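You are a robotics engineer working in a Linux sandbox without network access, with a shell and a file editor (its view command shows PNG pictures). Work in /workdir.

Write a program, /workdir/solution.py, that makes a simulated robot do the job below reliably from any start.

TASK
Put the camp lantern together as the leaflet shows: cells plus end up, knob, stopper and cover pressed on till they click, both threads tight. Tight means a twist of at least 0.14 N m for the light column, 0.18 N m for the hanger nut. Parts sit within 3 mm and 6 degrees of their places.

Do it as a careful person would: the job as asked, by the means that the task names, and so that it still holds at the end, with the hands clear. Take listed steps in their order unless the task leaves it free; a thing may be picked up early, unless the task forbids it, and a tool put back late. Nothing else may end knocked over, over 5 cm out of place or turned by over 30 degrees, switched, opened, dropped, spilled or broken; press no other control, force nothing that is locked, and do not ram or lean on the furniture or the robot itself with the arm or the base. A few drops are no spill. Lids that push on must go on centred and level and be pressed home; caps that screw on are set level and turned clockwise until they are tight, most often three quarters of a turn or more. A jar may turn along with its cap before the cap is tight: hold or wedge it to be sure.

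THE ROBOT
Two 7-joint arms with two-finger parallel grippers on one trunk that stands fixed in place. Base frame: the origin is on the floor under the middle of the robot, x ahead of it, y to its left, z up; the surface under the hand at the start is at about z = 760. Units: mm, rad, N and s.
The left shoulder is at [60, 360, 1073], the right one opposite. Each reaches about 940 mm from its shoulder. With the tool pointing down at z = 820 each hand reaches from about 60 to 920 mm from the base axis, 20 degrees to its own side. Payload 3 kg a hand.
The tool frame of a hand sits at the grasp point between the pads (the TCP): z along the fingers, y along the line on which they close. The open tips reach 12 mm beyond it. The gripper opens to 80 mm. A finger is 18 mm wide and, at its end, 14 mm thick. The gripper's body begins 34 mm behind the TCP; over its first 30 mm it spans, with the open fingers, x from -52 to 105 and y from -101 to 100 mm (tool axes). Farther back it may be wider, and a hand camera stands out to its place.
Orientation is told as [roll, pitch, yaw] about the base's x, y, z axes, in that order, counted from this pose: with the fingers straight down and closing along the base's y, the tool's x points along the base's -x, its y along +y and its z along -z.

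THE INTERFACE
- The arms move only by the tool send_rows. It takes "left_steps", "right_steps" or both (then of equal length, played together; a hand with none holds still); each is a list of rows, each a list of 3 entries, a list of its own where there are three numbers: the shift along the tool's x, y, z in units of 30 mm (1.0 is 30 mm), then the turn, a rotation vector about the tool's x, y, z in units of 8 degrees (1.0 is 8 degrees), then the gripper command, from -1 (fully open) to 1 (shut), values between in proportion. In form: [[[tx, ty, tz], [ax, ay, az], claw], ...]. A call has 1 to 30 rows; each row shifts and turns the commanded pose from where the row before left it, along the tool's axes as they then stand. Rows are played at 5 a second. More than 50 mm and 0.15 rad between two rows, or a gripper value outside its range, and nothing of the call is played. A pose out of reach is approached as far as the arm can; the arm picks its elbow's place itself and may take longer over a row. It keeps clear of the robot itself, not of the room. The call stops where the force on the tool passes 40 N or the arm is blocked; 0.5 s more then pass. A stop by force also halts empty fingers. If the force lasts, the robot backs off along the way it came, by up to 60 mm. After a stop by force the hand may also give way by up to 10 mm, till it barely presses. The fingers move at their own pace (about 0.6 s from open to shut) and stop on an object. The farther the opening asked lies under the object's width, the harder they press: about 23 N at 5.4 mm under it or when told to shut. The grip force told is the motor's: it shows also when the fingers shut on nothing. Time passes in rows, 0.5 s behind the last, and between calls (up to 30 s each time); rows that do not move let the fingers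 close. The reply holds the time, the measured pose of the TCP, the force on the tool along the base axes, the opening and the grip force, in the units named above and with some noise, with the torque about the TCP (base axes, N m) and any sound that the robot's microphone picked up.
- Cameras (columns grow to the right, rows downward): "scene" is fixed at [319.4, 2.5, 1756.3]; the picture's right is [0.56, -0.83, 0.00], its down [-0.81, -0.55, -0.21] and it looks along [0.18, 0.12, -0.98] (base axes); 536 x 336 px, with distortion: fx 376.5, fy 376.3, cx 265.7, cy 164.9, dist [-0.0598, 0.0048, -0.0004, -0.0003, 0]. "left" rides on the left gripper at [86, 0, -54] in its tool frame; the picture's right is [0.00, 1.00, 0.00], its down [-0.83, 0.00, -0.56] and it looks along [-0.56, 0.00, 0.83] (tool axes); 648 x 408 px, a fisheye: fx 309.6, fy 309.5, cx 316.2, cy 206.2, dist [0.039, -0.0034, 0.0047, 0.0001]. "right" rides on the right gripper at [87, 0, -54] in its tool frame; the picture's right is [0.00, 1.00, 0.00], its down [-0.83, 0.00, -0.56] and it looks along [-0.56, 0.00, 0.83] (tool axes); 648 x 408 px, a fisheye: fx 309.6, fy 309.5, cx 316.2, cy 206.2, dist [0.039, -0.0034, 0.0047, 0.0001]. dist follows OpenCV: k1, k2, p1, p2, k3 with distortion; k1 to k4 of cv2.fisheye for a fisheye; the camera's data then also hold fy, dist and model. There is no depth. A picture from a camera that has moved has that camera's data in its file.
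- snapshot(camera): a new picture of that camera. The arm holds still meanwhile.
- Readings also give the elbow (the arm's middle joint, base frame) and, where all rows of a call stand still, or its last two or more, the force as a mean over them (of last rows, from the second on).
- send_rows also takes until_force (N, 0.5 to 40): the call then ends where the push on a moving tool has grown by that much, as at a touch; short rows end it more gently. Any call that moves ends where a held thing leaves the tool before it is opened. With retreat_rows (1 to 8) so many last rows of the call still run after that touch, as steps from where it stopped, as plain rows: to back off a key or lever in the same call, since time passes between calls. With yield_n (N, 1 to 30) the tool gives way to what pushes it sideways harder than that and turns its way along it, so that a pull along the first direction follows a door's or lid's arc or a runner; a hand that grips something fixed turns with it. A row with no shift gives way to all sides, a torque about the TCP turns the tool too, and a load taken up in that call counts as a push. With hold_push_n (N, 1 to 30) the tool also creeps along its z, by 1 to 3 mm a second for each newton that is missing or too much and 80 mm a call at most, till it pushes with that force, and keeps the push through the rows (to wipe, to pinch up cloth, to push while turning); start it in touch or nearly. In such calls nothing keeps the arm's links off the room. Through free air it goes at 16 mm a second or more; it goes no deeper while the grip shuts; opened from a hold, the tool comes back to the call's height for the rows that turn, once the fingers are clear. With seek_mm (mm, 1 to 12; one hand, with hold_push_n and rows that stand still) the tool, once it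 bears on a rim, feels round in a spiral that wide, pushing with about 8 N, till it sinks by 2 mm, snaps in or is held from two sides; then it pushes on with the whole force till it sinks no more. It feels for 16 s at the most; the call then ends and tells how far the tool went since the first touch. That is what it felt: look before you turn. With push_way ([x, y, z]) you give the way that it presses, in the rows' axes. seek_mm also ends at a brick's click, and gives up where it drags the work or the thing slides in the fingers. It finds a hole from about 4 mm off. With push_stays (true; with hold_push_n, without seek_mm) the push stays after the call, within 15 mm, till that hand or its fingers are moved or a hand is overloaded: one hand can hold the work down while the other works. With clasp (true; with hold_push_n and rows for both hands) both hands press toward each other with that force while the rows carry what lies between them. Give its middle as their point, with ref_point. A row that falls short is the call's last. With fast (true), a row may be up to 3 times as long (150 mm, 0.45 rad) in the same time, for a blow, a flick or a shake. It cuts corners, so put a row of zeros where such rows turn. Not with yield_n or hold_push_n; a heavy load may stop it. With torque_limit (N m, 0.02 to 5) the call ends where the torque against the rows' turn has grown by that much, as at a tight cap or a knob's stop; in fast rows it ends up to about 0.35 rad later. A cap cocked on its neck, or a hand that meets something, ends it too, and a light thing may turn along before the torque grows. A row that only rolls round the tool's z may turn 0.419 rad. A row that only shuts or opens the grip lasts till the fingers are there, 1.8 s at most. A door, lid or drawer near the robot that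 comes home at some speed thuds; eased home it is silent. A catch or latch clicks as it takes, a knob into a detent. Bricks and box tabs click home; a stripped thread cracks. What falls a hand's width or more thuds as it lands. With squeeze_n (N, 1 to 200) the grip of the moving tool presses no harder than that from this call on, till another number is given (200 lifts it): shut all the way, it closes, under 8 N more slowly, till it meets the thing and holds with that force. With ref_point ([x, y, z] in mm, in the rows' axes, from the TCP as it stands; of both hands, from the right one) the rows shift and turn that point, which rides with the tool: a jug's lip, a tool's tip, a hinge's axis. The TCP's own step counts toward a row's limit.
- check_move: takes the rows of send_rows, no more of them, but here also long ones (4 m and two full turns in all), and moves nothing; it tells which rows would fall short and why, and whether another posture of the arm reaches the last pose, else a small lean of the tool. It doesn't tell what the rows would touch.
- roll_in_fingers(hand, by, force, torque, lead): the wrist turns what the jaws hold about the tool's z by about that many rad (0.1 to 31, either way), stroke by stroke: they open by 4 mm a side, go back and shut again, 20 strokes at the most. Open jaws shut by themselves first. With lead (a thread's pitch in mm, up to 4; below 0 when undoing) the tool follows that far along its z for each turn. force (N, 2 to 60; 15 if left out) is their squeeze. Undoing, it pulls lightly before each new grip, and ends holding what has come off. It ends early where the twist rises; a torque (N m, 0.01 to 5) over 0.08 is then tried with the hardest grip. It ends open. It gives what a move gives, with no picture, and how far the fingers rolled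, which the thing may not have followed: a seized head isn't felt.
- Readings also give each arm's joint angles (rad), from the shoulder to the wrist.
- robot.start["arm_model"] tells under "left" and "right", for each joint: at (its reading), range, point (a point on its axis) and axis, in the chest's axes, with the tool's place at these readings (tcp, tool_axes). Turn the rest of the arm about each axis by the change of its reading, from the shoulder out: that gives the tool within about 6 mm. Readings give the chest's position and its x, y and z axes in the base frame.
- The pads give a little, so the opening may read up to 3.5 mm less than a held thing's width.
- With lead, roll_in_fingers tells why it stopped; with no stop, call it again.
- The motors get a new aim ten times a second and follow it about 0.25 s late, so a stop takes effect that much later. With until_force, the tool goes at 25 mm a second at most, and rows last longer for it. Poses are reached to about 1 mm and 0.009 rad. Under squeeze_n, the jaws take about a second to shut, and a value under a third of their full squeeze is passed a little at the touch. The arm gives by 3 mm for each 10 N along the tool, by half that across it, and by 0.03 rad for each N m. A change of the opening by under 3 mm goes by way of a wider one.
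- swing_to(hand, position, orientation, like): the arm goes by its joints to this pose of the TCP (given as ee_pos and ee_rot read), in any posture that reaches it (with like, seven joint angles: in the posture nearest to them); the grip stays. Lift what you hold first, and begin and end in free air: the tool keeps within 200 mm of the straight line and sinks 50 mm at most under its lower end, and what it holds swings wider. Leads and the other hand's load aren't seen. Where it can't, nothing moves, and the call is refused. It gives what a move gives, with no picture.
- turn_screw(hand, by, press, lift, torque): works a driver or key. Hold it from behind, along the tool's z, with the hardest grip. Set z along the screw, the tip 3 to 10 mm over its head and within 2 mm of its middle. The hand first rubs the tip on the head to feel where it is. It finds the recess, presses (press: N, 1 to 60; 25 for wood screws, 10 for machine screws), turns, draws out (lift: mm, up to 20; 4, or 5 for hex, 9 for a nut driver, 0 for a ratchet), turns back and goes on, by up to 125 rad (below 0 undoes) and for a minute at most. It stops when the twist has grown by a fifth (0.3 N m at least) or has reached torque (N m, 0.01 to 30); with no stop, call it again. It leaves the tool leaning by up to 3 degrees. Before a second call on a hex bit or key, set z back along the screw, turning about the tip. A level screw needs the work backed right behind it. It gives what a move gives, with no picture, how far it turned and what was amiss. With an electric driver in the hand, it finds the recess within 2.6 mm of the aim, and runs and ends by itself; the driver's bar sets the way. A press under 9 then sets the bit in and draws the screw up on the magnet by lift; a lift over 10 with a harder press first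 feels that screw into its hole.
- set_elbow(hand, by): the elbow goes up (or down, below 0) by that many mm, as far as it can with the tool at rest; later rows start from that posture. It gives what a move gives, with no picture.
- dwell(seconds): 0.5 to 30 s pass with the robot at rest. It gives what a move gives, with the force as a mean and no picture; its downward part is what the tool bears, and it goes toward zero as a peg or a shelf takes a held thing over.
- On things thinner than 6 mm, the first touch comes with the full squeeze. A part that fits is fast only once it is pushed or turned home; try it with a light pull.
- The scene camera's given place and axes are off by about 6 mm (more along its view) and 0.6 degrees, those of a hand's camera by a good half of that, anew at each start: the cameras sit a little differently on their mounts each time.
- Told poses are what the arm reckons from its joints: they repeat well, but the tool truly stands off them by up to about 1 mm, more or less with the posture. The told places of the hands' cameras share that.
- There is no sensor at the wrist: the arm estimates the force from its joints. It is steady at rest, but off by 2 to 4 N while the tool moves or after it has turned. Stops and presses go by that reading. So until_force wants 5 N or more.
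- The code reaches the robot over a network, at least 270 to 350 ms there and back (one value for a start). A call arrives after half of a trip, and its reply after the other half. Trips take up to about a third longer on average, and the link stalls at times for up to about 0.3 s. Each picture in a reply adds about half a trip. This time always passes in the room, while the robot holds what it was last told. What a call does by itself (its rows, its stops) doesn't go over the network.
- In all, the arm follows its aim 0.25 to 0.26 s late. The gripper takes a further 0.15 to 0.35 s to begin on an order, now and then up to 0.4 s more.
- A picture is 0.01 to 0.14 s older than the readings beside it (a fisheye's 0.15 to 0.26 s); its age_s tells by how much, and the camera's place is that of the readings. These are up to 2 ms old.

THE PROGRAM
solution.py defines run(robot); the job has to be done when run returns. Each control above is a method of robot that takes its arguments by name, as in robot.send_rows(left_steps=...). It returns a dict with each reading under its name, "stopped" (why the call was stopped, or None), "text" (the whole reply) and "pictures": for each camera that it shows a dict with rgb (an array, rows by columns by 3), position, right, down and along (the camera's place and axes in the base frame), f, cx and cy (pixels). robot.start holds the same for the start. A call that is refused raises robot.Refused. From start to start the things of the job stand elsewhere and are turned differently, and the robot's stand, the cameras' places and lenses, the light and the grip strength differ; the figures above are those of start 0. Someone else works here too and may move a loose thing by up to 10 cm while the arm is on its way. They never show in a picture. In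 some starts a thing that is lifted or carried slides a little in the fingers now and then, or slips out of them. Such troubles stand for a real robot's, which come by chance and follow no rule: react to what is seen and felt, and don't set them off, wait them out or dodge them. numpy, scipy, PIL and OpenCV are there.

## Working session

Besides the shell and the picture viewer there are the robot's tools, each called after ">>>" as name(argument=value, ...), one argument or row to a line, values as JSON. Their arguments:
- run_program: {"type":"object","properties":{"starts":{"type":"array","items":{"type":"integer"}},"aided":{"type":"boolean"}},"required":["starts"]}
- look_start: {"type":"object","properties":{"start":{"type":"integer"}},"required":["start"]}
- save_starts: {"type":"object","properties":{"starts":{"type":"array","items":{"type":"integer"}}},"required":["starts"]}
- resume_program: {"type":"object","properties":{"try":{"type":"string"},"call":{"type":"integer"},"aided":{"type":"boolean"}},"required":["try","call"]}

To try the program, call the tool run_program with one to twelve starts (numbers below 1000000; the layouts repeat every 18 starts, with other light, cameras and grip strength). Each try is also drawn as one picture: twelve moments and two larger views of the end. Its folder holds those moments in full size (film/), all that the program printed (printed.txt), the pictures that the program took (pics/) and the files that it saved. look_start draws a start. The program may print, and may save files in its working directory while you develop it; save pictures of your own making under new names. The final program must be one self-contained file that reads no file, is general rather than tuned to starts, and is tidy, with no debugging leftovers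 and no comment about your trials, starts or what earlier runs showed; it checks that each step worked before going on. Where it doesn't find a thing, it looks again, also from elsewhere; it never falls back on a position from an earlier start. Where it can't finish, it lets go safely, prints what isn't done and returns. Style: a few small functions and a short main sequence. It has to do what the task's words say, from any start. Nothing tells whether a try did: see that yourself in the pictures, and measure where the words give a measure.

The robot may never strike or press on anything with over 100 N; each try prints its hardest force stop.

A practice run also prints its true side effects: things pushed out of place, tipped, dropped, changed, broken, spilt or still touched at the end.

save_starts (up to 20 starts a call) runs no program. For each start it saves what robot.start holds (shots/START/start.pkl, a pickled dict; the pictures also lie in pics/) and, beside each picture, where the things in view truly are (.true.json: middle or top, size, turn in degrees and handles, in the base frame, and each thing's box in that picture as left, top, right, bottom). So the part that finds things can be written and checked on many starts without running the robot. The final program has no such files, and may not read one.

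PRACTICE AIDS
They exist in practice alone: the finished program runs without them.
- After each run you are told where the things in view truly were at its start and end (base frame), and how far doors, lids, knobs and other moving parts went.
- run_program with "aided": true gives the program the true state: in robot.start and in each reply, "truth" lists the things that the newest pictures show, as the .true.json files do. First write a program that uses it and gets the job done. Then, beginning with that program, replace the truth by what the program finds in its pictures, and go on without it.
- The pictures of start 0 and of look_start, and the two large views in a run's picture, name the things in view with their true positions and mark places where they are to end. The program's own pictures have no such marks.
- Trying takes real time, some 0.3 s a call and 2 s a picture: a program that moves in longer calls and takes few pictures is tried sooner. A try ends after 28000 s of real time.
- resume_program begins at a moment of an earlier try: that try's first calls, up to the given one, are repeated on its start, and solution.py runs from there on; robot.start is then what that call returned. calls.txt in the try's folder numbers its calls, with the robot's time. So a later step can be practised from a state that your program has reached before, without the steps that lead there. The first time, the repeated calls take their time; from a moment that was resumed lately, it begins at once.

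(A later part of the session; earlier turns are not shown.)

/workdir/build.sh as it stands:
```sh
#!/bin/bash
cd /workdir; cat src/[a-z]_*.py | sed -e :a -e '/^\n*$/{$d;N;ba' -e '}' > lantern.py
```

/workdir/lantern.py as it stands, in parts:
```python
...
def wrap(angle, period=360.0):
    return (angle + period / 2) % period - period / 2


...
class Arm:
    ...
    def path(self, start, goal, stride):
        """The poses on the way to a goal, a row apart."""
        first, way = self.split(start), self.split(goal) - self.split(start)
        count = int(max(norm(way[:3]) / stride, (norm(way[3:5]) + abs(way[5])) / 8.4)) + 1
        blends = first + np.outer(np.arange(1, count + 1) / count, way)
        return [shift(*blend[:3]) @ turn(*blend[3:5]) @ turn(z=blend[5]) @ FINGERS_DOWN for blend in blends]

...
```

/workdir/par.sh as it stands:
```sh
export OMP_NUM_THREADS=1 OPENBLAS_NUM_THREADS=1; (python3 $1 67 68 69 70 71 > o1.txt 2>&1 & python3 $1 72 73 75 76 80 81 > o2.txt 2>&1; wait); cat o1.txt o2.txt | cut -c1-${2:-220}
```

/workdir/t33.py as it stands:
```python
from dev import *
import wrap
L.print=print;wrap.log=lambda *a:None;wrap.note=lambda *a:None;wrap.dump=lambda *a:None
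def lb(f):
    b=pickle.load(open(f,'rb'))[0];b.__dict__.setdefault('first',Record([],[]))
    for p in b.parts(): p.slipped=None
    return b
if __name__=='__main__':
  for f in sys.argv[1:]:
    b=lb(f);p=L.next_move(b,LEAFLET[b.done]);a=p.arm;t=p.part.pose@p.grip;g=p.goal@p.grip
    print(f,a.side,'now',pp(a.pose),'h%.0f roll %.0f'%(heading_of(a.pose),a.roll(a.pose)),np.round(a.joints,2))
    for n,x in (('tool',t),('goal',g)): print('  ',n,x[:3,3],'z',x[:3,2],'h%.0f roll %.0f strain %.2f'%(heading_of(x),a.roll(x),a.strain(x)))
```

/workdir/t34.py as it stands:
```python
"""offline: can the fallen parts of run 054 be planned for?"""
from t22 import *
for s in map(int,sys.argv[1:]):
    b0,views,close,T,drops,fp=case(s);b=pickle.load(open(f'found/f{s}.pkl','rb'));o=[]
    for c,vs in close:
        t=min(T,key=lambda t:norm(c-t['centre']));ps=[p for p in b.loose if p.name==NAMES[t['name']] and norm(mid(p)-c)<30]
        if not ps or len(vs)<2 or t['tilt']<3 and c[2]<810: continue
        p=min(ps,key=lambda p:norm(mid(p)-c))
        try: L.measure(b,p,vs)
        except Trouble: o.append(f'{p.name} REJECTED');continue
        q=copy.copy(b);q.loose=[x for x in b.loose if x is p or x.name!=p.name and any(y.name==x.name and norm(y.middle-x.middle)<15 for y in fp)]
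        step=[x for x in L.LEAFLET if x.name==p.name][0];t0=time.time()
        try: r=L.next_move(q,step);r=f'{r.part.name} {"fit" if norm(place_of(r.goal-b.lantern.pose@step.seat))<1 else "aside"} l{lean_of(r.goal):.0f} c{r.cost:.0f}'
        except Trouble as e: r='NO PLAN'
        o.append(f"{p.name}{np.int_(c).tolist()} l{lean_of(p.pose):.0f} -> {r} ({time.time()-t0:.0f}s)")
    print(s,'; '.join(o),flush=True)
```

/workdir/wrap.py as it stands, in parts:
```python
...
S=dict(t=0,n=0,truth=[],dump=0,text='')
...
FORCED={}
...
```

```bash
cd /workdir && sed -i "s/^last={}/last={'ev':-1}/" wrap.py && time bash par.sh t34.py 420; ls runs/055_start87/*plan* runs/055_start94/*plan* | tail -30
```

```text
67 rod[714, -53, 765] l90 -> NO PLAN (1s); rod[579, -227, 771] l89 -> rod fit l0 c3 (1s)
68 rod[593, -175, 771] l89 -> roof aside l0 c17 (4s); rod[622, -325, 765] l89 -> rod fit l0 c4 (1s)
69 cell[598, 130, 775] l91 -> cell aside l90 c11 (1s); cell[628, 77, 775] l90 -> NO PLAN (0s); cell[691, 109, 775] l89 -> cell aside l90 c12 (1s); cover REJECTED
70 rod[650, -271, 771] l91 -> rod fit l0 c4 (1s); cover[544, 384, 799] l4 -> cover fit l0 c0 (0s); column[548, 3, 786] l79 -> column aside l90 c9 (3s)
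71 rod[686, -168, 824] l0 -> rod fit l0 c4 (0s); roof[614, -46, 795] l22 -> roof fit l0 c1 (0s)
72 rod[582, -211, 771] l91 -> rod fit l0 c4 (1s); stopper[377, 145, 776] l91 -> stopper aside l90 c53 (3s)
73 cell[717, 170, 775] l89 -> globe aside l0 c10 (4s); cell[654, 275, 785] l111 -> cell aside l90 c11 (5s); stopper[569, 4, 773] l88 -> stopper aside l12 c11 (1s)
75 rod[548, -40, 771] l90 -> column aside l0 c8 (2s); rod[593, -84, 771] l90 -> nut aside l0 c11 (2s); rod[763, -89, 765] l90 -> rod aside l90 c13 (2s); roof[444, 88, 778] l0 -> roof fit l0 c0 (0s); stopper[528, -77, 773] l89 -> column aside l0 c18 (6s)
76 cell[659, 211, 775] l90 -> cell aside l90 c12 (3s); cell[754, 191, 774] l99 -> cell aside l90 c13 (2s); nut[531, -84, 776] l126 -> nut aside l90 c11 (5s)
80 
81 cell[769, 190, 772] l97 -> cell aside l90 c13 (2s); cell[576, -202, 775] l91 -> cell aside l0 c8 (1s)
runs/055_start87/d0109_plan.pkl
runs/055_start87/d0146_plan.pkl
runs/055_start87/d0183_plan.pkl
runs/055_start87/d0220_plan.pkl
runs/055_start87/d0252_plan.pkl
runs/055_start87/d0281_plan.pkl
runs/055_start87/d0308_plan.pkl
runs/055_start87/d0337_plan.pkl
runs/055_start87/d0366_plan.pkl
runs/055_start87/d0415_plan.pkl
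runs/055_start87/d0464_plan.pkl
runs/055_start87/d0513_plan.pkl
runs/055_start94/d0051_plan.pkl
runs/055_start94/d0081_plan.pkl
real	0m49.424s
user	1m8.028s
sys	0m1.907s
```

```bash
cd /workdir && export OMP_NUM_THREADS=1 OPENBLAS_NUM_THREADS=1; python3 t33.py runs/055_start87/d0366_plan.pkl runs/055_start87/d0109_plan.pkl runs/055_start94/d0081_plan.pkl; (python3 t2.py 21 25 24 > o1.txt 2>&1 & python3 t2.py 33 23 28 > o2.txt 2>&1; wait); cat o1.txt o2.txt | cut -c1-600
```

```text
runs/055_start87/d0366_plan.pkl left now [577.5  35.9 899.8] yaw 172.5 lean 179.5 h-8 roll 70 [ 0.4  0.4  0.2  2.  -0.1  0.8  0.5]
   tool [705.9 101.4 784.5] z [-0. -0. -1.] h0 roll 67 strain 0.14
   goal [521.9 257.2 780.9] z [-0.3  0.  -1. ] h0 roll 58 strain 0.00
runs/055_start87/d0109_plan.pkl left now [734.7 118.2 885.4] yaw 53.6 lean 179.7 h-126 roll -62 [ 2.7 -1.2 -2.   1.4 -1.1  1.3 -1.4]
   tool [ 441.4 -177.2  786. ] z [ 0.  0. -1.] h12 roll 112 strain 0.47
   goal [622.2  40.9 808. ] z [ 0.  0. -1.] h8 roll 82 strain 0.00
runs/055_start94/d0081_plan.pkl left now [738.7  73.9 879.7] yaw -4.6 lean 170.0 h175 roll -117 [ 0.   0.8  0.5  1.5 -0.5  0.8 -2.5]
   tool [433.9 -44.9 787. ] z [-0. -0. -1.] h-143 roll -50 strain 0.12
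   goal [742.7 118.1 801.5] z [-0. -0. -1.] h-5 roll 60 strain 0.35
3 [599. 111.] 8 site 4 [cell->[ 452. -104.] lean 90 l90(11)] [cell->[ 419. -104.] lean 0 l48(6)] 3s
7 [603. 108.] -172 site 7 1s
6 [666. 107.] 73 site 20 DRAW r [-69.  58.] 6 ->5 roll 56 (0s) stopper:l10(5) 1s
15 [617.  22.] 76 site 9 DRAW r [-47.  17.] -12 ->5 roll 78 (0s) [cell->[538. 288.] lean 90 l75(12)] [cell->[418.  -5.] lean 0 l48(6)] 3s
5 [782. -53.] 159 site 47 DRAW l [-130.    0.] 26 ->5 roll 71 (0s) 1s
10 [708.  -3.] -91 site 7 stopper:l10(5) rod:r10(5) 1s
```

```bash
cd /workdir && ./build.sh && rm -rf src_bak6 && cp -r src src_bak6 && cat > solution.py <<'E'
import sys; sys.path.insert(0,'/workdir')
import wrap
from wrap import run
wrap.S['most']=9
wrap.FORCED.update({111:[3],115:[1],114:[10],103:[9],113:[14],100:[0],106:[4],110:[11],101:[7],104:[13]})
E
```

```text
(no output)
```

>>> run_program(
  starts=[105,123,111,115,114,103,113,100,106,110,101,104],
  aided=true,
)

```text
start 105: the program ran to its end; ended at 1406 s after 757 calls; force stops 0; side effects: none; picture: runs/056_start105/film.png
truly, at the start (base frame, mm): lantern base middle [633.0, 17.0, 785.0], turned 76.0 degrees; purple cell middle [615.0, 326.0, 799.0], turned -113.0 degrees; purple cell middle [642.0, 259.0, 799.0], turned -90.0 degrees; purple cell middle [642.0, 221.0, 799.0], turned -90.0 degrees; purple cell middle [724.0, 102.0, 776.0], turned -40.0 degrees; frosted globe middle [497.0, -88.0, 803.0], turned -95.0 degrees; guard rod middle [642.0, -83.0, 808.0], turned -90.0 degrees; guard rod middle [642.0, -121.0, 808.0], turned -90.0 degrees; guard rod middle [642.0, -159.0, 808.0], turned -90.0 degrees; guard rod middle [642.0, -197.0, 808.0], turned -90.0 degrees; lantern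 roof middle [508.0, -273.0, 778.0], turned -126.0 degrees; dimmer knob middle [441.0, -177.0, 774.0], turned -39.0 degrees; port stopper middle [400.0, -15.0, 776.0], turned 58.0 degrees; battery cover middle [418.0, 321.0, 802.0], turned 137.0 degrees; light column middle [415.0, 93.0, 813.0], turned -149.0 degrees; hanger nut middle [355.0, -164.0, 777.0], turned -62.0 degrees
truly, at the end (base frame, mm): lantern base middle [591.0, 17.0, 785.0], turned 56.0 degrees; frosted globe middle [577.0, 26.0, 891.0], turned -86.0 degrees; guard rod middle [570.0, 72.0, 885.0], turned -64.0 degrees; guard rod middle [624.0, 34.0, 885.0], turned 100.0 degrees; guard rod middle [586.0, -19.0, 885.0], turned -65.0 degrees; guard rod middle [532.0, 18.0, 885.0], turned 175.0 degrees; lantern roof middle [578.0, 27.0, 933.0], turned -126.0 degrees; dimmer knob middle [618.0, -27.0, 796.0], turned 93.0 degrees; port stopper middle [642.0, 9.0, 792.0], turned 55.0 degrees; battery cover middle [578.0, 26.0, 832.0], turned -125.0 degrees; hanger nut middle [578.0, 26.0, 962.0], turned -9.0 degrees; calliper slide middle [631.0, 549.0, 764.0], slid to -0.0 (shut 0.0, open 100.0)
truly, parts that move: calliper slide slides from 0 (shut) to 100 (open) mm: -0 at the start, -0 to -0 on the way, -0 at the end
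[608 1088s] Trouble: the nut is not where it was seen.
[757 1406s] The lantern is put together.

start 123: the program ran to its end; ended at 1696 s after 949 calls; force stops 0; side effects: none; picture: runs/056_start123/film.png
truly, at the start (base frame, mm): lantern base middle [633.0, 17.0, 785.0], turned 76.0 degrees; purple cell middle [615.0, 326.0, 799.0], turned -113.0 degrees; purple cell middle [642.0, 259.0, 799.0], turned -90.0 degrees; purple cell middle [642.0, 221.0, 799.0], turned -90.0 degrees; purple cell middle [724.0, 102.0, 776.0], turned -40.0 degrees; frosted globe middle [497.0, -88.0, 803.0], turned -95.0 degrees; guard rod middle [642.0, -83.0, 808.0], turned -90.0 degrees; guard rod middle [642.0, -121.0, 808.0], turned -90.0 degrees; guard rod middle [642.0, -159.0, 808.0], turned -90.0 degrees; guard rod middle [642.0, -197.0, 808.0], turned -90.0 degrees; lantern roof middle [508.0, -273.0, 778.0], turned -126.0 degrees; dimmer knob middle [441.0, -177.0, 774.0], turned -39.0 degrees; port stopper middle [400.0, -15.0, 776.0], turned 59.0 degrees; battery cover middle [418.0, 321.0, 802.0], turned 137.0 degrees; light column middle [415.0, 93.0, 813.0], turned -149.0 degrees; hanger nut middle [355.0, -164.0, 777.0], turned -62.0 degrees
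truly, at the end (base frame, mm): lantern base middle [559.0, 63.0, 785.0], turned 94.0 degrees; frosted globe middle [543.0, 62.0, 891.0], turned -79.0 degrees; guard rod middle [508.0, 93.0, 885.0], turned -29.0 degrees; guard rod middle [578.0, 32.0, 885.0], turned -29.0 degrees; guard rod middle [512.0, 27.0, 885.0], turned -145.0 degrees; lantern roof middle [543.0, 62.0, 933.0], turned -180.0 degrees; dimmer knob middle [608.0, 45.0, 796.0], turned -48.0 degrees; battery cover middle [543.0, 62.0, 832.0], turned -176.0 degrees; hanger nut middle [543.0, 62.0, 962.0], turned 140.0 degrees
truly, parts that move: calliper slide slides from 0 (shut) to 100 (open) mm: -0 at the start, -0 to -0 on the way, -0 at the end
[179 380s] Trouble: the stopper does not click.
[764 1353s] Trouble: the nut is not where it was seen.
[949 1696s] The lantern is put together.

start 111: the program ran to its end; ended at 1390 s after 766 calls; force stops 0; side effects: none; picture: runs/056_start111/film.png
truly, at the start (base frame, mm): lantern base middle [601.0, 95.0, 785.0], turned 8.0 degrees; purple cell middle [642.0, 347.0, 799.0], turned -90.0 degrees; purple cell middle [642.0, 309.0, 799.0], turned -90.0 degrees; purple cell middle [686.0, 234.0, 799.0], turned 135.0 degrees; purple cell middle [727.0, 102.0, 778.0], turned 113.0 degrees; frosted globe middle [364.0, 54.0, 802.0], turned -156.0 degrees; guard rod middle [642.0, -33.0, 808.0], turned -90.0 degrees; guard rod middle [642.0, -71.0, 808.0], turned -90.0 degrees; guard rod middle [642.0, -109.0, 808.0], turned -90.0 degrees; guard rod middle [642.0, -147.0, 808.0], turned -90.0 degrees; lantern roof middle [508.0, -219.0, 778.0], turned -90.0 degrees; dimmer knob middle [397.0, -122.0, 774.0],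 turned 2.0 degrees; port stopper middle [544.0, -2.0, 776.0], turned -78.0 degrees; battery cover middle [500.0, 357.0, 802.0], turned 93.0 degrees; light column middle [463.0, -16.0, 813.0], turned -110.0 degrees; hanger nut middle [561.0, -78.0, 783.0], turned 166.0 degrees
truly, at the end (base frame, mm): lantern base middle [604.0, 92.0, 785.0], turned 2.0 degrees; frosted globe middle [603.0, 108.0, 891.0], turned -153.0 degrees; guard rod middle [636.0, 141.0, 885.0], turned -132.0 degrees; guard rod middle [570.0, 140.0, 885.0], turned -59.0 degrees; guard rod middle [637.0, 75.0, 885.0], turned -102.0 degrees; guard rod middle [571.0, 74.0, 885.0], turned -119.0 degrees; lantern roof middle [603.0, 108.0, 933.0], turned 0.0 degrees; dimmer knob middle [584.0, 44.0, 796.0], turned -88.0 degrees; port stopper middle [628.0, 45.0, 792.0], turned 2.0 degrees; battery cover middle [603.0, 108.0, 832.0], turned 91.0 degrees; light column middle [603.0, 108.0, 908.0], turned 102.0 degrees; hanger nut middle [603.0, 108.0, 962.0], turned -36.0 degrees
[157 300s] Trouble: the cell has left the fingers.
[766 1390s] The lantern is put together.

start 115: the program ran to its end; ended at 764 s after 312 calls; force stops 0; side effects: none; picture: runs/056_start115/film.png
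truly, at the start (base frame, mm): lantern base middle [601.0, 124.0, 785.0], turned -172.0 degrees; purple cell middle [642.0, 397.0, 799.0], turned -90.0 degrees; purple cell middle [642.0, 359.0, 799.0], turned -90.0 degrees; purple cell middle [642.0, 321.0, 799.0], turned -90.0 degrees; purple cell middle [623.0, 223.0, 799.0], turned -150.0 degrees; frosted globe middle [489.0, 50.0, 803.0], turned -76.0 degrees; guard rod middle [642.0, 17.0, 808.0], turned -90.0 degrees; guard rod middle [642.0, -21.0, 808.0], turned -90.0 degrees; guard rod middle [642.0, -59.0, 808.0], turned -90.0 degrees; guard rod middle [642.0, -97.0, 808.0], turned -90.0 degrees; lantern roof middle [495.0, -80.0, 778.0], turned 134.0 degrees; dimmer knob middle [398.0, 85.0, 774.0], turned -141.0 degrees; port stopper middle [347.0, 183.0, 770.0], turned 160.0 degrees; battery cover middle [471.0, 467.0, 802.0], turned 114.0 degrees; light column middle [555.0, 259.0, 813.0], turned 25.0 degrees; hanger nut middle [477.0, 176.0, 783.0], turned -121.0 degrees
truly, at the end (base frame, mm): lantern base middle [601.0, 124.0, 785.0], turned -172.0 degrees; purple cell middle [642.0, 397.0, 799.0], turned -90.0 degrees; purple cell middle [642.0, 359.0, 799.0], turned -90.0 degrees; purple cell middle [642.0, 321.0, 799.0], turned -90.0 degrees; purple cell middle [623.0, 223.0, 799.0], turned -150.0 degrees; frosted globe middle [489.0, 50.0, 803.0], turned -76.0 degrees; guard rod middle [642.0, 17.0, 808.0], turned -90.0 degrees; guard rod middle [642.0, -21.0, 808.0], turned -90.0 degrees; guard rod middle [642.0, -59.0, 808.0], turned -90.0 degrees; guard rod middle [642.0, -97.0, 808.0], turned -90.0 degrees; lantern roof middle [495.0, -80.0, 778.0], turned 134.0 degrees; dimmer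 knob middle [616.0, 174.0, 796.0], turned -163.0 degrees; port stopper middle [612.0, 249.0, 776.0], turned 16.0 degrees; battery cover middle [471.0, 467.0, 802.0], turned 114.0 degrees; light column middle [396.0, 115.0, 813.0], turned 22.0 degrees; hanger nut middle [477.0, 176.0, 783.0], turned -121.0 degrees
[137 295s] Trouble: the stopper has left the fingers.
[194 425s] Trouble: there is no way to fit the stopper.
[230 530s] Trouble: there is no way to fit the stopper.
[266 634s] Trouble: there is no way to fit the stopper.
[304 743s] Trouble: there is no way to fit the stopper.
[312 764s] Not done: put in the stopper, put in the cell, put in the cell, put in the cell, put in the cell, put in the cover, put in the column, put in the globe, put in the rod, put in the rod, put in the rod, put in the rod, put in the roof, put in the nut

start 114: the program ran to its end; ended at 1804 s after 915 calls; force stops 0; side effects: none; picture: runs/056_start114/film.png
truly, at the start (base frame, mm): lantern base middle [681.0, 101.0, 785.0], turned 73.0 degrees; purple cell middle [688.0, 395.0, 799.0], turned -88.0 degrees; purple cell middle [690.0, 357.0, 799.0], turned -88.0 degrees; purple cell middle [691.0, 319.0, 799.0], turned -88.0 degrees; purple cell middle [712.0, 239.0, 799.0], turned -73.0 degrees; frosted globe middle [414.0, 240.0, 802.0], turned 153.0 degrees; guard rod middle [702.0, 15.0, 808.0], turned -88.0 degrees; guard rod middle [703.0, -23.0, 808.0], turned -88.0 degrees; guard rod middle [705.0, -61.0, 808.0], turned -88.0 degrees; guard rod middle [706.0, -99.0, 808.0], turned -88.0 degrees; lantern roof middle [560.0, -129.0, 778.0], turned 125.0 degrees; dimmer knob middle [552.0, 92.0, 774.0], turned -88.0 degrees; port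 stopper middle [616.0, -20.0, 776.0], turned -137.0 degrees; battery cover middle [519.0, 431.0, 802.0], turned -138.0 degrees; light column middle [415.0, 98.0, 807.0], turned 153.0 degrees; hanger nut middle [446.0, 42.0, 783.0], turned -131.0 degrees
truly, at the end (base frame, mm): lantern base middle [611.0, 154.0, 785.0], turned 70.0 degrees; frosted globe middle [595.0, 160.0, 891.0], turned -109.0 degrees; guard rod middle [576.0, 202.0, 885.0], turned -96.0 degrees; guard rod middle [638.0, 179.0, 885.0], turned 151.0 degrees; guard rod middle [615.0, 117.0, 885.0], turned -98.0 degrees; guard rod middle [553.0, 140.0, 885.0], turned -152.0 degrees; lantern roof middle [595.0, 159.0, 933.0], turned -112.0 degrees; dimmer knob middle [648.0, 117.0, 796.0], turned -2.0 degrees; port stopper middle [662.0, 159.0, 792.0], turned -110.0 degrees; battery cover middle [596.0, 159.0, 832.0], turned 70.0 degrees; hanger nut middle [596.0, 159.0, 962.0], turned 91.0 degrees
[130 285s] Trouble: the stopper does not click.
[200 438s] Trouble: the stopper does not click.
[279 603s] Trouble: the stopper does not click.
[665 1299s] Trouble: the rod has left the fingers.
[915 1804s] The lantern is put together.

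start 103: the program ran to its end; ended at 1378 s after 712 calls; force stops 0; side effects: none; picture: runs/056_start103/film.png
truly, at the start (base frame, mm): lantern base middle [641.0, 32.0, 785.0], turned -99.0 degrees; purple cell middle [625.0, 337.0, 799.0], turned -137.0 degrees; purple cell middle [642.0, 259.0, 799.0], turned -90.0 degrees; purple cell middle [642.0, 221.0, 799.0], turned -90.0 degrees; purple cell middle [641.0, 130.0, 799.0], turned -123.0 degrees; frosted globe middle [463.0, -24.0, 803.0], turned -135.0 degrees; guard rod middle [642.0, -83.0, 808.0], turned -90.0 degrees; guard rod middle [642.0, -121.0, 808.0], turned -90.0 degrees; guard rod middle [642.0, -159.0, 808.0], turned -90.0 degrees; guard rod middle [642.0, -197.0, 808.0], turned -90.0 degrees; lantern roof middle [502.0, -163.0, 778.0], turned 100.0 degrees; dimmer knob middle [400.0, 104.0, 774.0], turned 2.0 degrees; port stopper middle [392.0, 51.0, 776.0], turned 180.0 degrees; battery cover middle [419.0, 306.0, 802.0], turned 37.0 degrees; light column middle [487.0, 208.0, 813.0], turned 18.0 degrees; hanger nut middle [391.0, -216.0, 783.0], turned -137.0 degrees
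truly, at the end (base frame, mm): lantern base middle [644.0, 33.0, 785.0], turned -108.0 degrees; frosted globe middle [660.0, 28.0, 891.0], turned -33.0 degrees; guard rod middle [701.0, 49.0, 885.0], turned 176.0 degrees; guard rod middle [638.0, 70.0, 885.0], turned 14.0 degrees; guard rod middle [681.0, -13.0, 885.0], turned -63.0 degrees; guard rod middle [627.0, -39.0, 771.0], turned -118.0 degrees; lantern roof middle [502.0, -163.0, 778.0], turned 100.0 degrees; dimmer knob middle [606.0, 68.0, 796.0], turned -20.0 degrees; port stopper middle [593.0, 26.0, 792.0], turned 72.0 degrees; battery cover middle [659.0, 28.0, 832.0], turned -18.0 degrees; light column middle [659.0, 28.0, 907.0], turned -94.0 degrees; hanger nut middle [391.0, -216.0, 783.0], turned -137.0 degrees
[118 226s] Trouble: the stopper does not click.
[465 824s] Trouble: the rod has left the fingers.
[595 1079s] Trouble: there is no way to fit the rod.
[630 1167s] Trouble: there is no way to fit the rod.
[668 1267s] Trouble: there is no way to fit the rod.
[704 1361s] Trouble: there is no way to fit the rod.
[712 1378s] Not done: put in the rod, put in the roof, put in the nut

start 113: the program ran to its end; ended at 1410 s after 782 calls; force stops 0; side effects: none; picture: runs/056_start113/film.png
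truly, at the start (base frame, mm): lantern base middle [787.0, -38.0, 785.0], turned 159.0 degrees; purple cell middle [792.0, 247.0, 799.0], turned -90.0 degrees; purple cell middle [792.0, 209.0, 799.0], turned -90.0 degrees; purple cell middle [792.0, 171.0, 799.0], turned -90.0 degrees; purple cell middle [792.0, 133.0, 799.0], turned -90.0 degrees; frosted globe middle [509.0, -155.0, 801.0], turned 49.0 degrees; guard rod middle [792.0, -133.0, 808.0], turned -90.0 degrees; guard rod middle [792.0, -171.0, 808.0], turned -90.0 degrees; guard rod middle [792.0, -209.0, 808.0], turned -90.0 degrees; guard rod middle [792.0, -247.0, 808.0], turned -90.0 degrees; lantern roof middle [585.0, -289.0, 778.0], turned -15.0 degrees; dimmer knob middle [721.0, -218.0, 774.0], turned -72.0 degrees; port stopper middle [681.0, -135.0, 776.0], turned 98.0 degrees; battery cover middle [620.0, 271.0, 802.0], turned 70.0 degrees; light column middle [578.0, -60.0, 813.0], turned -56.0 degrees; hanger nut middle [707.0, -290.0, 783.0], turned -76.0 degrees
truly, at the end (base frame, mm): lantern base middle [673.0, -19.0, 785.0], turned 150.0 degrees; frosted globe middle [665.0, -33.0, 891.0], turned 78.0 degrees; guard rod middle [653.0, 13.0, 885.0], turned 138.0 degrees; guard rod middle [710.0, -21.0, 885.0], turned 14.0 degrees; guard rod middle [676.0, -78.0, 885.0], turned -90.0 degrees; guard rod middle [619.0, -44.0, 885.0], turned -153.0 degrees; lantern roof middle [665.0, -33.0, 933.0], turned 57.0 degrees; dimmer knob middle [715.0, 11.0, 796.0], turned 5.0 degrees; port stopper middle [677.0, 33.0, 792.0], turned 151.0 degrees; battery cover middle [665.0, -33.0, 832.0], turned 59.0 degrees; hanger nut middle [665.0, -33.0, 962.0], turned -153.0 degrees
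[70 168s] Trouble: the lantern is not where it was seen.
[625 1124s] Trouble: the nut has left the fingers.
[782 1410s] The lantern is put together.

start 100: the program ran to its end; ended at 1384 s after 757 calls; force stops 0; side effects: none; picture: runs/056_start100/film.png
truly, at the start (base frame, mm): lantern base middle [691.0, -4.0, 785.0], turned -91.0 degrees; purple cell middle [746.0, 282.0, 799.0], turned -179.0 degrees; purple cell middle [751.0, 204.0, 799.0], turned -91.0 degrees; purple cell middle [750.0, 166.0, 799.0], turned -91.0 degrees; purple cell middle [693.0, 74.0, 799.0], turned -111.0 degrees; frosted globe middle [457.0, -131.0, 801.0], turned 162.0 degrees; guard rod middle [745.0, -138.0, 808.0], turned -91.0 degrees; guard rod middle [745.0, -176.0, 808.0], turned -91.0 degrees; guard rod middle [744.0, -214.0, 808.0], turned -91.0 degrees; guard rod middle [743.0, -252.0, 808.0], turned -91.0 degrees; lantern roof middle [646.0, -285.0, 778.0], turned 140.0 degrees; dimmer knob middle [529.0, 8.0, 774.0], turned 87.0 degrees; port stopper middle [537.0, -72.0, 776.0], turned -179.0 degrees; battery cover middle [587.0, 247.0, 802.0], turned -41.0 degrees; light column middle [633.0, -163.0, 813.0], turned -37.0 degrees; hanger nut middle [550.0, -176.0, 783.0], turned 28.0 degrees
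truly, at the end (base frame, mm): lantern base middle [691.0, -6.0, 785.0], turned -94.0 degrees; frosted globe middle [707.0, -8.0, 891.0], turned 174.0 degrees; guard rod middle [671.0, -38.0, 885.0], turned -126.0 degrees; guard rod middle [676.0, 28.0, 885.0], turned 114.0 degrees; guard rod middle [742.0, 22.0, 885.0], turned 9.0 degrees; guard rod middle [737.0, -43.0, 885.0], turned -65.0 degrees; lantern roof middle [707.0, -8.0, 933.0], turned -97.0 degrees; dimmer knob middle [645.0, 19.0, 796.0], turned -53.0 degrees; port stopper middle [642.0, -25.0, 792.0], turned 86.0 degrees; battery cover middle [707.0, -7.0, 832.0], turned 175.0 degrees; light column middle [707.0, -7.0, 908.0], turned -21.0 degrees; hanger nut middle [707.0, -7.0, 962.0], turned 83.0 degrees
[64 163s] Trouble: the knob has left the fingers.
[376 692s] Trouble: the column has left the fingers.
[757 1384s] The lantern is put together.

start 106: the program ran to its end; ended at 1307 s after 718 calls; force stops 0; side effects: none; picture: runs/056_start106/film.png
truly, at the start (base frame, mm): lantern base middle [636.0, 0.0, 785.0], turned -90.0 degrees; purple cell middle [692.0, 247.0, 799.0], turned -90.0 degrees; purple cell middle [692.0, 209.0, 799.0], turned -90.0 degrees; purple cell middle [692.0, 171.0, 799.0], turned -90.0 degrees; purple cell middle [639.0, 90.0, 799.0], turned -50.0 degrees; frosted globe middle [545.0, -107.0, 803.0], turned -172.0 degrees; guard rod middle [692.0, -133.0, 808.0], turned -90.0 degrees; guard rod middle [692.0, -171.0, 808.0], turned -90.0 degrees; guard rod middle [692.0, -209.0, 808.0], turned -90.0 degrees; guard rod middle [692.0, -247.0, 808.0], turned -90.0 degrees; lantern roof middle [587.0, -225.0, 778.0], turned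 -90.0 degrees; dimmer knob middle [596.0, 138.0, 774.0], turned 6.0 degrees; port stopper middle [414.0, -210.0, 770.0], turned 20.0 degrees; battery cover middle [562.0, 325.0, 802.0], turned -36.0 degrees; light column middle [407.0, 58.0, 807.0], turned 97.0 degrees; hanger nut middle [582.0, -304.0, 783.0], turned 118.0 degrees
truly, at the end (base frame, mm): lantern base middle [637.0, -1.0, 785.0], turned -94.0 degrees; frosted globe middle [653.0, -2.0, 891.0], turned -58.0 degrees; guard rod middle [623.0, 33.0, 885.0], turned 98.0 degrees; guard rod middle [683.0, -38.0, 885.0], turned -81.0 degrees; guard rod middle [617.0, -32.0, 885.0], turned -49.0 degrees; guard rod middle [689.0, 28.0, 885.0], turned 27.0 degrees; lantern roof middle [653.0, -3.0, 933.0], turned -7.0 degrees; dimmer knob middle [592.0, 24.0, 796.0], turned 13.0 degrees; port stopper middle [589.0, -20.0, 792.0], turned -95.0 degrees; battery cover middle [653.0, -2.0, 832.0], turned -95.0 degrees; light column middle [653.0, -2.0, 908.0], turned -72.0 degrees; hanger nut middle [653.0, -2.0, 962.0], turned -167.0 degrees
[178 342s] Trouble: the cell has left the fingers.
[718 1307s] The lantern is put together.

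start 110: the program ran to its end; ended at 1289 s after 658 calls; force stops 0; side effects: none; picture: runs/056_start110/film.png
truly, at the start (base frame, mm): lantern base middle [775.0, -32.0, 785.0], turned 88.0 degrees; purple cell middle [772.0, 234.0, 799.0], turned 72.0 degrees; purple cell middle [792.0, 159.0, 799.0], turned -90.0 degrees; purple cell middle [792.0, 121.0, 799.0], turned -90.0 degrees; purple cell middle [734.0, -133.0, 799.0], turned -5.0 degrees; frosted globe middle [551.0, -45.0, 803.0], turned -4.0 degrees; guard rod middle [792.0, -183.0, 808.0], turned -90.0 degrees; guard rod middle [792.0, -221.0, 808.0], turned -90.0 degrees; guard rod middle [792.0, -259.0, 808.0], turned -90.0 degrees; guard rod middle [792.0, -297.0, 808.0], turned -90.0 degrees; lantern roof middle [675.0, -307.0, 778.0], turned 99.0 degrees; dimmer knob middle [723.0, -216.0, 774.0], turned -46.0 degrees; port stopper middle [543.0, -119.0, 776.0], turned -107.0 degrees; battery cover middle [672.0, 229.0, 802.0], turned 92.0 degrees; light column middle [686.0, 101.0, 813.0], turned 22.0 degrees; hanger nut middle [553.0, -245.0, 783.0], turned 178.0 degrees
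truly, at the end (base frame, mm): lantern base middle [732.0, -50.0, 785.0], turned 77.0 degrees; frosted globe middle [716.0, -47.0, 891.0], turned -2.0 degrees; guard rod middle [740.0, -86.0, 885.0], turned -25.0 degrees; guard rod middle [700.0, -138.0, 771.0], turned -112.0 degrees; guard rod middle [676.0, -71.0, 885.0], turned -164.0 degrees; guard rod middle [692.0, -7.0, 885.0], turned 133.0 degrees; lantern roof middle [675.0, -307.0, 778.0], turned 99.0 degrees; dimmer knob middle [773.0, -83.0, 796.0], turned -77.0 degrees; battery cover middle [716.0, -47.0, 832.0], turned -14.0 degrees; light column middle [716.0, -47.0, 907.0], turned -52.0 degrees; hanger nut middle [553.0, -245.0, 783.0], turned 178.0 degrees
[478 843s] Trouble: the rod has left the fingers.
[540 984s] Trouble: there is no way to fit the rod.
[576 1080s] Trouble: there is no way to fit the rod.
[612 1173s] Trouble: there is no way to fit the rod.
[648 1264s] Trouble: there is no way to fit the rod.
[658 1289s] Not done: put in the rod, put in the roof, put in the nut

start 101: the program ran to its end; ended at 819 s after 379 calls; force stops 0; side effects: none; picture: runs/056_start101/film.png
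truly, at the start (base frame, mm): lantern base middle [737.0, 59.0, 785.0], turned -66.0 degrees; purple cell middle [742.0, 297.0, 799.0], turned -90.0 degrees; purple cell middle [742.0, 259.0, 799.0], turned -90.0 degrees; purple cell middle [742.0, 221.0, 799.0], turned -90.0 degrees; purple cell middle [742.0, 183.0, 799.0], turned -90.0 degrees; frosted globe middle [519.0, -55.0, 803.0], turned 150.0 degrees; guard rod middle [742.0, -83.0, 808.0], turned -90.0 degrees; guard rod middle [742.0, -121.0, 808.0], turned -90.0 degrees; guard rod middle [742.0, -159.0, 808.0], turned -90.0 degrees; guard rod middle [742.0, -197.0, 808.0], turned -90.0 degrees; lantern roof middle [665.0, -233.0, 778.0], turned 173.0 degrees; dimmer knob middle [614.0, -30.0, 774.0], turned -101.0 degrees; port stopper middle [540.0, 70.0, 776.0], turned -134.0 degrees; battery cover middle [539.0, 332.0, 802.0], turned -125.0 degrees; light column middle [635.0, 335.0, 813.0], turned 107.0 degrees; hanger nut middle [548.0, -213.0, 783.0], turned -113.0 degrees
truly, at the end (base frame, mm): lantern base middle [487.0, 89.0, 789.0], turned 45.0 degrees; purple cell middle [742.0, 297.0, 799.0], turned -90.0 degrees; purple cell middle [742.0, 259.0, 799.0], turned -90.0 degrees; purple cell middle [742.0, 221.0, 799.0], turned -90.0 degrees; purple cell middle [742.0, 183.0, 799.0], turned -90.0 degrees; frosted globe middle [519.0, -55.0, 803.0], turned 150.0 degrees; guard rod middle [742.0, -83.0, 808.0], turned -90.0 degrees; guard rod middle [742.0, -121.0, 808.0], turned -90.0 degrees; guard rod middle [742.0, -159.0, 808.0], turned -90.0 degrees; guard rod middle [742.0, -197.0, 808.0], turned -90.0 degrees; lantern roof middle [665.0, -233.0, 778.0], turned 173.0 degrees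; dimmer knob middle [502.0, 39.0, 802.0], turned 19.0 degrees; port stopper middle [533.0, 70.0, 804.0], turned -135.0 degrees; battery cover middle [539.0, 332.0, 802.0], turned -125.0 degrees; light column middle [635.0, 335.0, 813.0], turned 107.0 degrees; hanger nut middle [548.0, -213.0, 783.0], turned -113.0 degrees
[116 241s] Trouble: the stopper does not click.
[187 392s] Trouble: the catch under the knob does not click.
[250 532s] Trouble: the catch under the knob does not click.
[312 670s] Trouble: the catch under the knob does not click.
[371 803s] Trouble: the catch under the knob does not click.
[379 819s] Not done: press the catch home, put in the stopper, put in the cell, put in the cell, put in the cell, put in the cell, put in the cover, put in the column, put in the globe, put in the rod, put in the rod, put in the rod, put in the rod, put in the roof, put in the nut

start 104: the program ran to its end; ended at 1529 s after 825 calls; force stops 0; side effects: none; picture: runs/056_start104/film.png
truly, at the start (base frame, mm): lantern base middle [632.0, -7.0, 785.0], turned 79.0 degrees; purple cell middle [657.0, 287.0, 799.0], turned -92.0 degrees; purple cell middle [656.0, 249.0, 799.0], turned -92.0 degrees; purple cell middle [655.0, 211.0, 799.0], turned -92.0 degrees; purple cell middle [645.0, 115.0, 799.0], turned 137.0 degrees; frosted globe middle [434.0, -257.0, 803.0], turned -15.0 degrees; guard rod middle [646.0, -93.0, 808.0], turned -92.0 degrees; guard rod middle [645.0, -131.0, 808.0], turned -92.0 degrees; guard rod middle [643.0, -169.0, 808.0], turned -92.0 degrees; guard rod middle [642.0, -207.0, 808.0], turned -92.0 degrees; lantern roof middle [538.0, -182.0, 778.0], turned -92.0 degrees; dimmer knob middle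 [514.0, -264.0, 774.0], turned -148.0 degrees; port stopper middle [514.0, 98.0, 776.0], turned 113.0 degrees; battery cover middle [507.0, 325.0, 802.0], turned -35.0 degrees; light column middle [447.0, 26.0, 813.0], turned 129.0 degrees; hanger nut middle [454.0, -125.0, 783.0], turned -47.0 degrees
truly, at the end (base frame, mm): lantern base middle [592.0, -5.0, 785.0], turned 58.0 degrees; frosted globe middle [578.0, 4.0, 891.0], turned -37.0 degrees; guard rod middle [568.0, 49.0, 885.0], turned -80.0 degrees; guard rod middle [588.0, -42.0, 885.0], turned -49.0 degrees; guard rod middle [624.0, 13.0, 885.0], turned 100.0 degrees; guard rod middle [533.0, -7.0, 885.0], turned 173.0 degrees; lantern roof middle [578.0, 3.0, 933.0], turned -125.0 degrees; dimmer knob middle [620.0, -49.0, 796.0], turned 48.0 degrees; port stopper middle [643.0, -11.0, 792.0], turned -123.0 degrees; battery cover middle [578.0, 3.0, 832.0], turned 57.0 degrees; light column middle [578.0, 3.0, 908.0], turned 42.0 degrees; hanger nut middle [578.0, 3.0, 962.0], turned -115.0 degrees; calliper slide middle [630.0, 549.0, 764.0], slid to -0.0 (shut 0.0, open 100.0)
truly, parts that move: calliper slide slides from 0 (shut) to 100 (open) mm: -0 at the start, -0 to -0 on the way, -0 at the end
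[130 273s] Trouble: the stopper does not click.
[595 1066s] Trouble: the roof has left the fingers.
[636 1159s] Trouble: the roof has left the fingers.
[671 1241s] Trouble: the roof is not where it was seen.
[825 1528s] The lantern is put together.
```

```bash
cd /workdir; cat lg.sh; for s in 123 114 103 101 104; do echo "== $s"; grep -n -B14 -A3 "stopper does not click" runs/056_start$s/log.txt | cut -c1-210 | head -40; done
```

```text
#!/bin/bash
# lg.sh run_start from to
awk -v a=$2 -v b=$3 '/^\[/{n=substr($1,2)+0; p=(n>=a&&n<=b)} p&&/^\[/' runs/$1/log.txt | cut -c1-${4:-190}
== 123
64-[141 326s]   track [546.8  62.3 765.6] y97.3 l0.1 moved [-0.  -0.4 -0.  -0.   0.   0.2] sup 0.84 | err [ 0.7  1.3 -0.4] yaw 97.0 tilt 0
65-[141 326s]   inspect knob height 0.5 ev 0.21 sup 0.84 | err [ 0.2  1.5 -0.7] yaw -45.0 tilt 0
66-[141 326s] === step 1 stopper: stopper [400.4 -14.4 766. ] y59.3 l0.0 left tilt 0 -> [606.5  92.1 780.2] y97.3 l0.1 cost 3.6 (0s)
67-[147 336s]   measure stopper [400.4 -13.3 765.9] y59.1 l0.0 moved [ 0.9  0.6 -0.1 -0.   0.  -0.2] ev 0.23 | err [0.4 1.7 0.4] yaw 59.0 tilt 0
68-[150 344s]   feel 9 free short [-0.5  0.9 -0. ] F [-1.6 -0.3 -0.2]
69-[155 352s]   hold stopper tip moved [-2.8 -0.   0.1] turn [ 0.  -7.8 -0. ] sup 0.39 w 19.3 | err [ 0.7  0.3 -0.1] yaw 98.0 tilt 2
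70-[155 352s]   track [546.7  62.2 765.7] y97.3 l0.1 moved [-0.1  0.2  0.1 -0.   0.  -0. ] sup 0.77 | err [ 0.6  1.2 -0.3] yaw 97.0 tilt 0
71-[157 355s]   feel 9 free short [-0.3  0.2 -0.5] F [ 0.   0.  -1.6]
72-[159 356s]   hold stopper tip moved [ 0.  -0.   0.3] turn [-0.   0.2  0. ] sup 0.42 w 19.3 | err [ 1.1  0.2 -1.5] yaw 98.0 tilt 7
73-[159 356s]   track [546.7  62.2 765.6] y97.3 l0.1 moved [-0.  -0.  -0.1 -0.   0.  -0. ] sup 0.70 | err [ 0.6  1.2 -0.4] yaw 97.0 tilt 0
74-[163 363s]   lined [-0.   0.5  8.8]
75-[164 365s]   feel 5 TOUCH short [-0.  -0.4  6.2] F [1.7 0.2 1.6]
76-[165 366s]   feel 8 free short [0.6 0.  0.3] F [ 2.5 -1.4  1.5]
77-[179 380s]   click False push 11.3
78:[179 380s] Trouble: the stopper does not click.
79-[182 384s]   hold stopper tip moved [0.  0.  0.3] turn [-0.   0.2  0. ] sup 0.44 w 19.3 | err [ 0.5 -0.1 -1. ] yaw 60.0 tilt 7
80-[184 389s]   feel 5 TOUCH short [ 0.3 -0.9  3.2] F [ 0.6 -1.   2.7]
81-[219 446s] stock True 41s cpu
== 114
41-[93 222s]   inspect knob height 0.6 ev 0.23 sup 0.83 | err [ 0.7  0.9 -1.3] yaw 4.0 tilt 0
42-[93 222s] === step 1 stopper: stopper [616.4 -20.  766. ] y42.3 l0.0 left tilt 10 -> [668.3 166.6 779.5] y76.0 l0.1 cost 5.4 (0s)
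43-[99 234s]   measure stopper [616.8 -19.6 765.8] y43.1 l0.0 moved [ 0.5  0.  -0.2 -0.   0.   0.8] ev 0.25 | err [0.8 0.4 0.3] yaw -137.0 tilt 0
44-[102 242s]   feel 9 free short [ 1.1  0.3 -0.4] F [3.  1.4 1.4]
45-[107 250s]   hold stopper tip moved [-0.2  0.  -0.8] turn [-0.  -0.1  0. ] sup 0.46 w 19.0 | err [ 0.2  0.4 -0.9] yaw -104.0 tilt 0
46-[107 250s]   track [602.  160.4 764.9] y75.9 l0.1 moved [-0.  -0.2 -0.  -0.   0.  -0.1] sup 0.75 | err [ 0.6  0.5 -1.1] yaw 76.0 tilt 0
47-[109 254s]   feel 9 free short [-0.3 -0.3 -0.2] F [-0.8  1.9  0.4]
48-[111 255s]   hold stopper tip moved [-5.9 -0.1  3.1] turn [ 0. -6.  0.] sup 0.41 w 19.0 | err [ 5.3 -1.2 -2.9] yaw -104.0 tilt 1
49-[111 255s]   track [602.  160.6 765. ] y75.9 l0.1 moved [ 0.1  0.1  0.1 -0.   0.  -0. ] sup 0.71 | err [ 0.6  0.7 -1. ] yaw 76.0 tilt 0
50-[112 258s]   lined [ 0.2 -0.1 10.8]
51-[113 259s]   feel 5 TOUCH short [0.5 0.4 4.2] F [-0.9  0.4  1.1]
52-[114 261s]   feel 8 free short [ 0.5 -0.1  3.7] F [0.9 1.3 6.3]
53-[115 268s]    STOPPED stopped in row 2 (left hand): it sank and bears again, or is held from two sides; the commanded pose is now the measured one
54-[130 285s]   click False push 10.2
55:[130 285s] Trouble: the stopper does not click.
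56-[133 290s]   hold stopper tip moved [ 3.9  0.1 -2. ] turn [-0.  9.  0.] sup 0.46 w 19.0 | err [ 2.7 -1.3 -2.1] yaw -137.0 tilt 6
57-[135 295s]   feel 5 TOUCH short [0.1 0.3 2.9] F [-0.8  0.5 -0.7]
58-[170 355s] stock True 45s cpu
--
72-       rod [704.8 -61.1 766. ] y3.0 l0.0 0.52
73-       rod [706.3 -99.  766. ] y0.0 l0.0 0.51
74-[170 355s] === step 1 stopper: stopper [614.9 -17.6 766. ] y42.7 l0.0 left tilt 10 -> [666.9 166.1 780.7] y76.0 l0.0 cost 6.0 (0s)
75-[177 402s]   measure stopper [615.4 -17.3 765.8] y43.7 l0.0 moved [ 0.6 -0.1 -0.2 -0.   0.   1. ] ev 0.26 | err [0.4 0.7 0.3] yaw -137.0 tilt 0
76-[180 411s]   feel 9 free short [0.1 0.4 0.6] F [0.8 0.6 1.6]
77-[185 419s]   hold stopper tip moved [-0.2  0.  -0.4] turn [-0.  0. -0.] sup 0.51 w 19.0 | err [-0.2  0.8  0.1] yaw -103.0 tilt 0
78-[185 419s]   track [601.3 160.3 764.9] y75.9 l0.0 moved [ 0.5 -0.7 -1.1 -0.   0.  -0.1] sup 0.81 | err [ 0.8  0.4 -1.1] yaw 76.0 tilt 0
79-[187 423s]   feel 9 free short [-0.1 -0.2  0.8] F [-0.3 -1.4  0.4]
80-[189 424s]   hold stopper tip moved [-2.3  0.1  1.3] turn [-0. -6. -0.] sup 0.61 w 19.0 | err [ 1.  -0.1 -0.6] yaw -103.0 tilt 0
81-[189 424s]   track [601.2 160.4 765.1] y75.9 l0.0 moved [ 0.1  0.1  0.2 -0.   0.  -0. ] sup 0.75 | err [ 0.7  0.5 -0.9] yaw 76.0 tilt 0
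82-[190 427s]   lined [ 0.2 -0.  10. ]
83-[191 428s]   feel 5 TOUCH short [-0.  -0.1  5.9] F [ 0.  -1.3 -0.5]
84-[192 430s]   feel 8 free short [ 0.6 -0.3  0.5] F [ 4.9 -1.6  0.8]
85-[200 438s]   click False push 10.5
86:[200 438s] Trouble: the stopper does not click.
87-[203 443s]   hold stopper tip moved [-0.   0.1 -0. ] turn [-0.  0.  0.] sup 0.41 w 19.0 | err [ 1.7  0.2 -1.5] yaw -136.0 tilt 6
88-[205 448s]   feel 5 TOUCH short [-0.  -0.   3.2] F [1.3 0.2 0.8]
89-[240 509s] stock True 46s cpu
--
103-       rod [704.8 -61.  766. ] y3.0 l0.0 0.52
104-       rod [706.3 -99.1 766. ] y0.0 l0.0 0.51
== 103
33-[75 167s]   click True push 1.7
34-[81 174s]   track [657.5  30.3 765.4] y-99.3 l0.0 moved [-0.  -0.3  0.3  0.   0.   0. ] sup 0.83 | err [ 0.7 -0.1 -0.6] yaw -99.0 tilt 0
35-[81 174s]   inspect knob height 0.7 ev 0.21 sup 0.87 | err [ 0.9  0.2 -0.7] yaw -12.0 tilt 0
36-[81 174s] === step 1 stopper: stopper [392.1  51.1 766. ] y0.5 l0.0 left tilt 0 -> [591.8  18.8 780.1] y80.7 l0.0 cost 3.1 (0s)
37-[87 183s]   measure stopper [392.4  51.3 765.8] y-0.0 l0.0 moved [ 0.3  0.2 -0.2 -0.  -0.  -0.5] ev 0.22 | err [0.4 0.3 0.3] yaw 180.0 tilt 0
38-[90 191s]   feel 9 free short [ 0.2 -0.3 -0.8] F [-0.8  0.7 -0.2]
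39-[95 198s]   hold stopper tip moved [-2.  -0.1 -0.4] turn [ 0.  -5.8 -0. ] sup 0.40 w 19.1 | err [ 1.   0.2 -0.5] yaw -100.0 tilt 0
40-[95 198s]   track [657.4  30.3 765.5] y-99.5 l0.0 moved [ 0.1 -0.1  0.1  0.   0.  -0.1] sup 0.75 | err [ 0.6 -0.1 -0.5] yaw -99.0 tilt 0
41-[97 202s]   feel 9 free short [-0.2  0.7 -0.1] F [-1.2  0.4  0. ]
42-[99 203s]   hold stopper tip moved [ 0.   0.1 -0.7] turn [-0. -0.  0.] sup 0.47 w 19.1 | err [ 0.5 -0.4 -0.2] yaw -100.0 tilt 6
43-[99 203s]   track [657.5  30.4 765.4] y-99.5 l0.0 moved [-0.1  0.1 -0.1 -0.   0.  -0. ] sup 0.72 | err [ 0.7  0.  -0.6] yaw -99.0 tilt 0
44-[103 210s]   lined [-0.6 -0.1  8.7]
45-[104 212s]   feel 5 free short [ 0.4 -0.2  1. ] F [ 2.  -1.1  1.4]
46-[118 226s]   click False push 9.7
47:[118 226s] Trouble: the stopper does not click.
48-[121 231s]   hold stopper tip moved [-0.   0.1  0.9] turn [-0.   0.1  0. ] sup 0.43 w 19.1 | err [ 0.3 -0.3 -1.3] yaw 180.0 tilt 6
49-[123 235s]   feel 5 TOUCH short [-0.4 -0.6  4.4] F [ 1.2 -0.9  3.9]
50-[158 291s] stock True 33s cpu
== 101
43-[94 204s] === step 1 stopper: stopper [539.1  70.  766. ] y46.5 l0.0 left tilt 0 -> [670.8  28.4 781.1] y-63.2 l0.3 cost 3.7 (0s)
44-[100 213s]   measure stopper [539.6  69.4 766.1] y46.2 l0.0 moved [-0.1 -0.7  0.1 -0.  -0.  -0.3] ev 0.24 | err [-0.4 -0.6  0.6] yaw -134.0 tilt 0
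45-[103 221s]   feel 9 free short [ 0.  -0.   0.3] F [1.  0.2 1.3]
46-[108 230s]   hold stopper tip moved [-0.8 -0.  -1. ] turn [ 0. -2. -0.] sup 0.52 w 19.2 | err [-0.9  0.1  0.3] yaw 117.0 tilt 0
47-[108 230s]   track [716.9  76.4 766.1] y-63.3 l0.3 moved [ 0.  -0.2 -0.5 -0.   0.  -0.1] sup 0.82 | err [-0.3 -0.9  0.1] yaw -63.0 tilt 0
48-[110 234s]   feel 9 free short [ 0.1  0.6 -0.6] F [0.  0.5 0.4]
49-[112 234s]   hold stopper tip moved [-0.1 -0.  -0.2] turn [-0.   0.1  0. ] sup 0.53 w 19.2 | err [-0.4 -0.2  0.3] yaw 117.0 tilt 2
50-[112 234s]   track [717.   76.3 766.2] y-63.3 l0.3 moved [ 0.1  0.   0.1 -0.   0.   0. ] sup 0.77 | err [-0.3 -1.   0.2] yaw -63.0 tilt 0
51-[113 237s]   lined [ 0.2  0.1 11.2]
52-[114 238s]   feel 5 TOUCH short [-0.2 -0.2  5.8] F [ 1.7  1.6 -2.3]
53-[115 240s]    HEARD snap
54-[115 240s]   feel 8 free short [-0.3 -0.3  1.3] F [-0.4 -0.1 -1.2]
55-[116 241s]    HEARD pop
56-[116 241s]   click False push 2.5
57:[116 241s] Trouble: the stopper does not click.
58-[117 245s]    HEARD snap
59-[119 246s]   hold stopper tip moved [ 0.  -0.   0.7] turn [ 0. -0. -0.] sup 0.18 w 19.2 | err [ 0.3 -0.8  0.4] yaw -134.0 tilt 2
60-[121 250s]   feel 5 TOUCH short [ 0.2 -1.9 29. ] F [-0.2 -2.9  1.3]
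== 104
43-[97 214s]   inspect knob height 0.9 ev 0.21 sup 0.76 | err [ 1.  -1.   1.4] yaw 51.0 tilt 0
44-[97 214s] === step 1 stopper: stopper [515.3  98.8 766. ] y111.4 l0.0 right tilt 10 -> [645.1  -9.5 781.8] y-118.6 l0.4 cost 7.1 (0s)
45-[103 224s]   measure stopper [515.2  98.2 766.4] y113.9 l0.0 moved [-0.5  0.3  0.4 -0.   0.   2.5] ev 0.21 | err [1.2 0.2 0.9] yaw 113.0 tilt 0
46-[106 231s]   feel 9 free short [-0.6  0.4 -0.4] F [ 1.   0.5 -0.6]
47-[111 241s]   hold stopper tip moved [ 1.3  0.  -2.6] turn [-0.   4.1  0. ] sup 0.54 w 19.4 | err [0.7 0.2 1.8] yaw -119.0 tilt 0
48-[111 241s]   track [579.3   1.6 767.4] y61.0 l0.4 moved [ 0.3  0.2  0.4  0.   0.  -0.4] sup 0.78 | err [ 0.3 -0.   1.4] yaw 61.0 tilt 0
49-[113 244s]   feel 9 free short [0.2 0.6 0.5] F [ 0.  -0.5 -0.1]
50-[115 245s]   hold stopper tip moved [ 3.8  0.  -2. ] turn [-0.   2.9 -0. ] sup 0.63 w 19.4 | err [ 3.4 -1.6  2.5] yaw -119.0 tilt 4
51-[115 245s]   track [579.2   1.6 767.3] y61.2 l0.4 moved [-0.   0.1 -0.   0.   0.   0.1] sup 0.76 | err [0.2 0.  1.4] yaw 61.0 tilt 0
52-[119 252s]   lined [ 0.  -0.1  9.1]
53-[120 253s]   feel 5 TOUCH short [-0.2 -0.   7.8] F [0.4 0.3 0.8]
54-[121 255s]   feel 8 TOUCH short [0.3 0.2 7.7] F [-0.9 -0.2  1.4]
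55-[122 265s]    STOPPED stopped in row 2 (right hand): it sank and bears again, or is held from two sides; the commanded pose is now the measured one
56-[130 273s]   click False push 12.2
57:[130 273s] Trouble: the stopper does not click.
58-[135 283s]   hold stopper tip moved [-3.4 -0.3  0.3] turn [ 0.  -9.1 -0. ] sup 0.48 w 19.4 | err [-2.8 -0.7  3.4] yaw 114.0 tilt 7
59-[137 287s]   feel 5 TOUCH short [-0.2  0.2  7.7] F [ 0.3 -0.1 -0.9]
60-[170 341s] stock True 41s cpu
```

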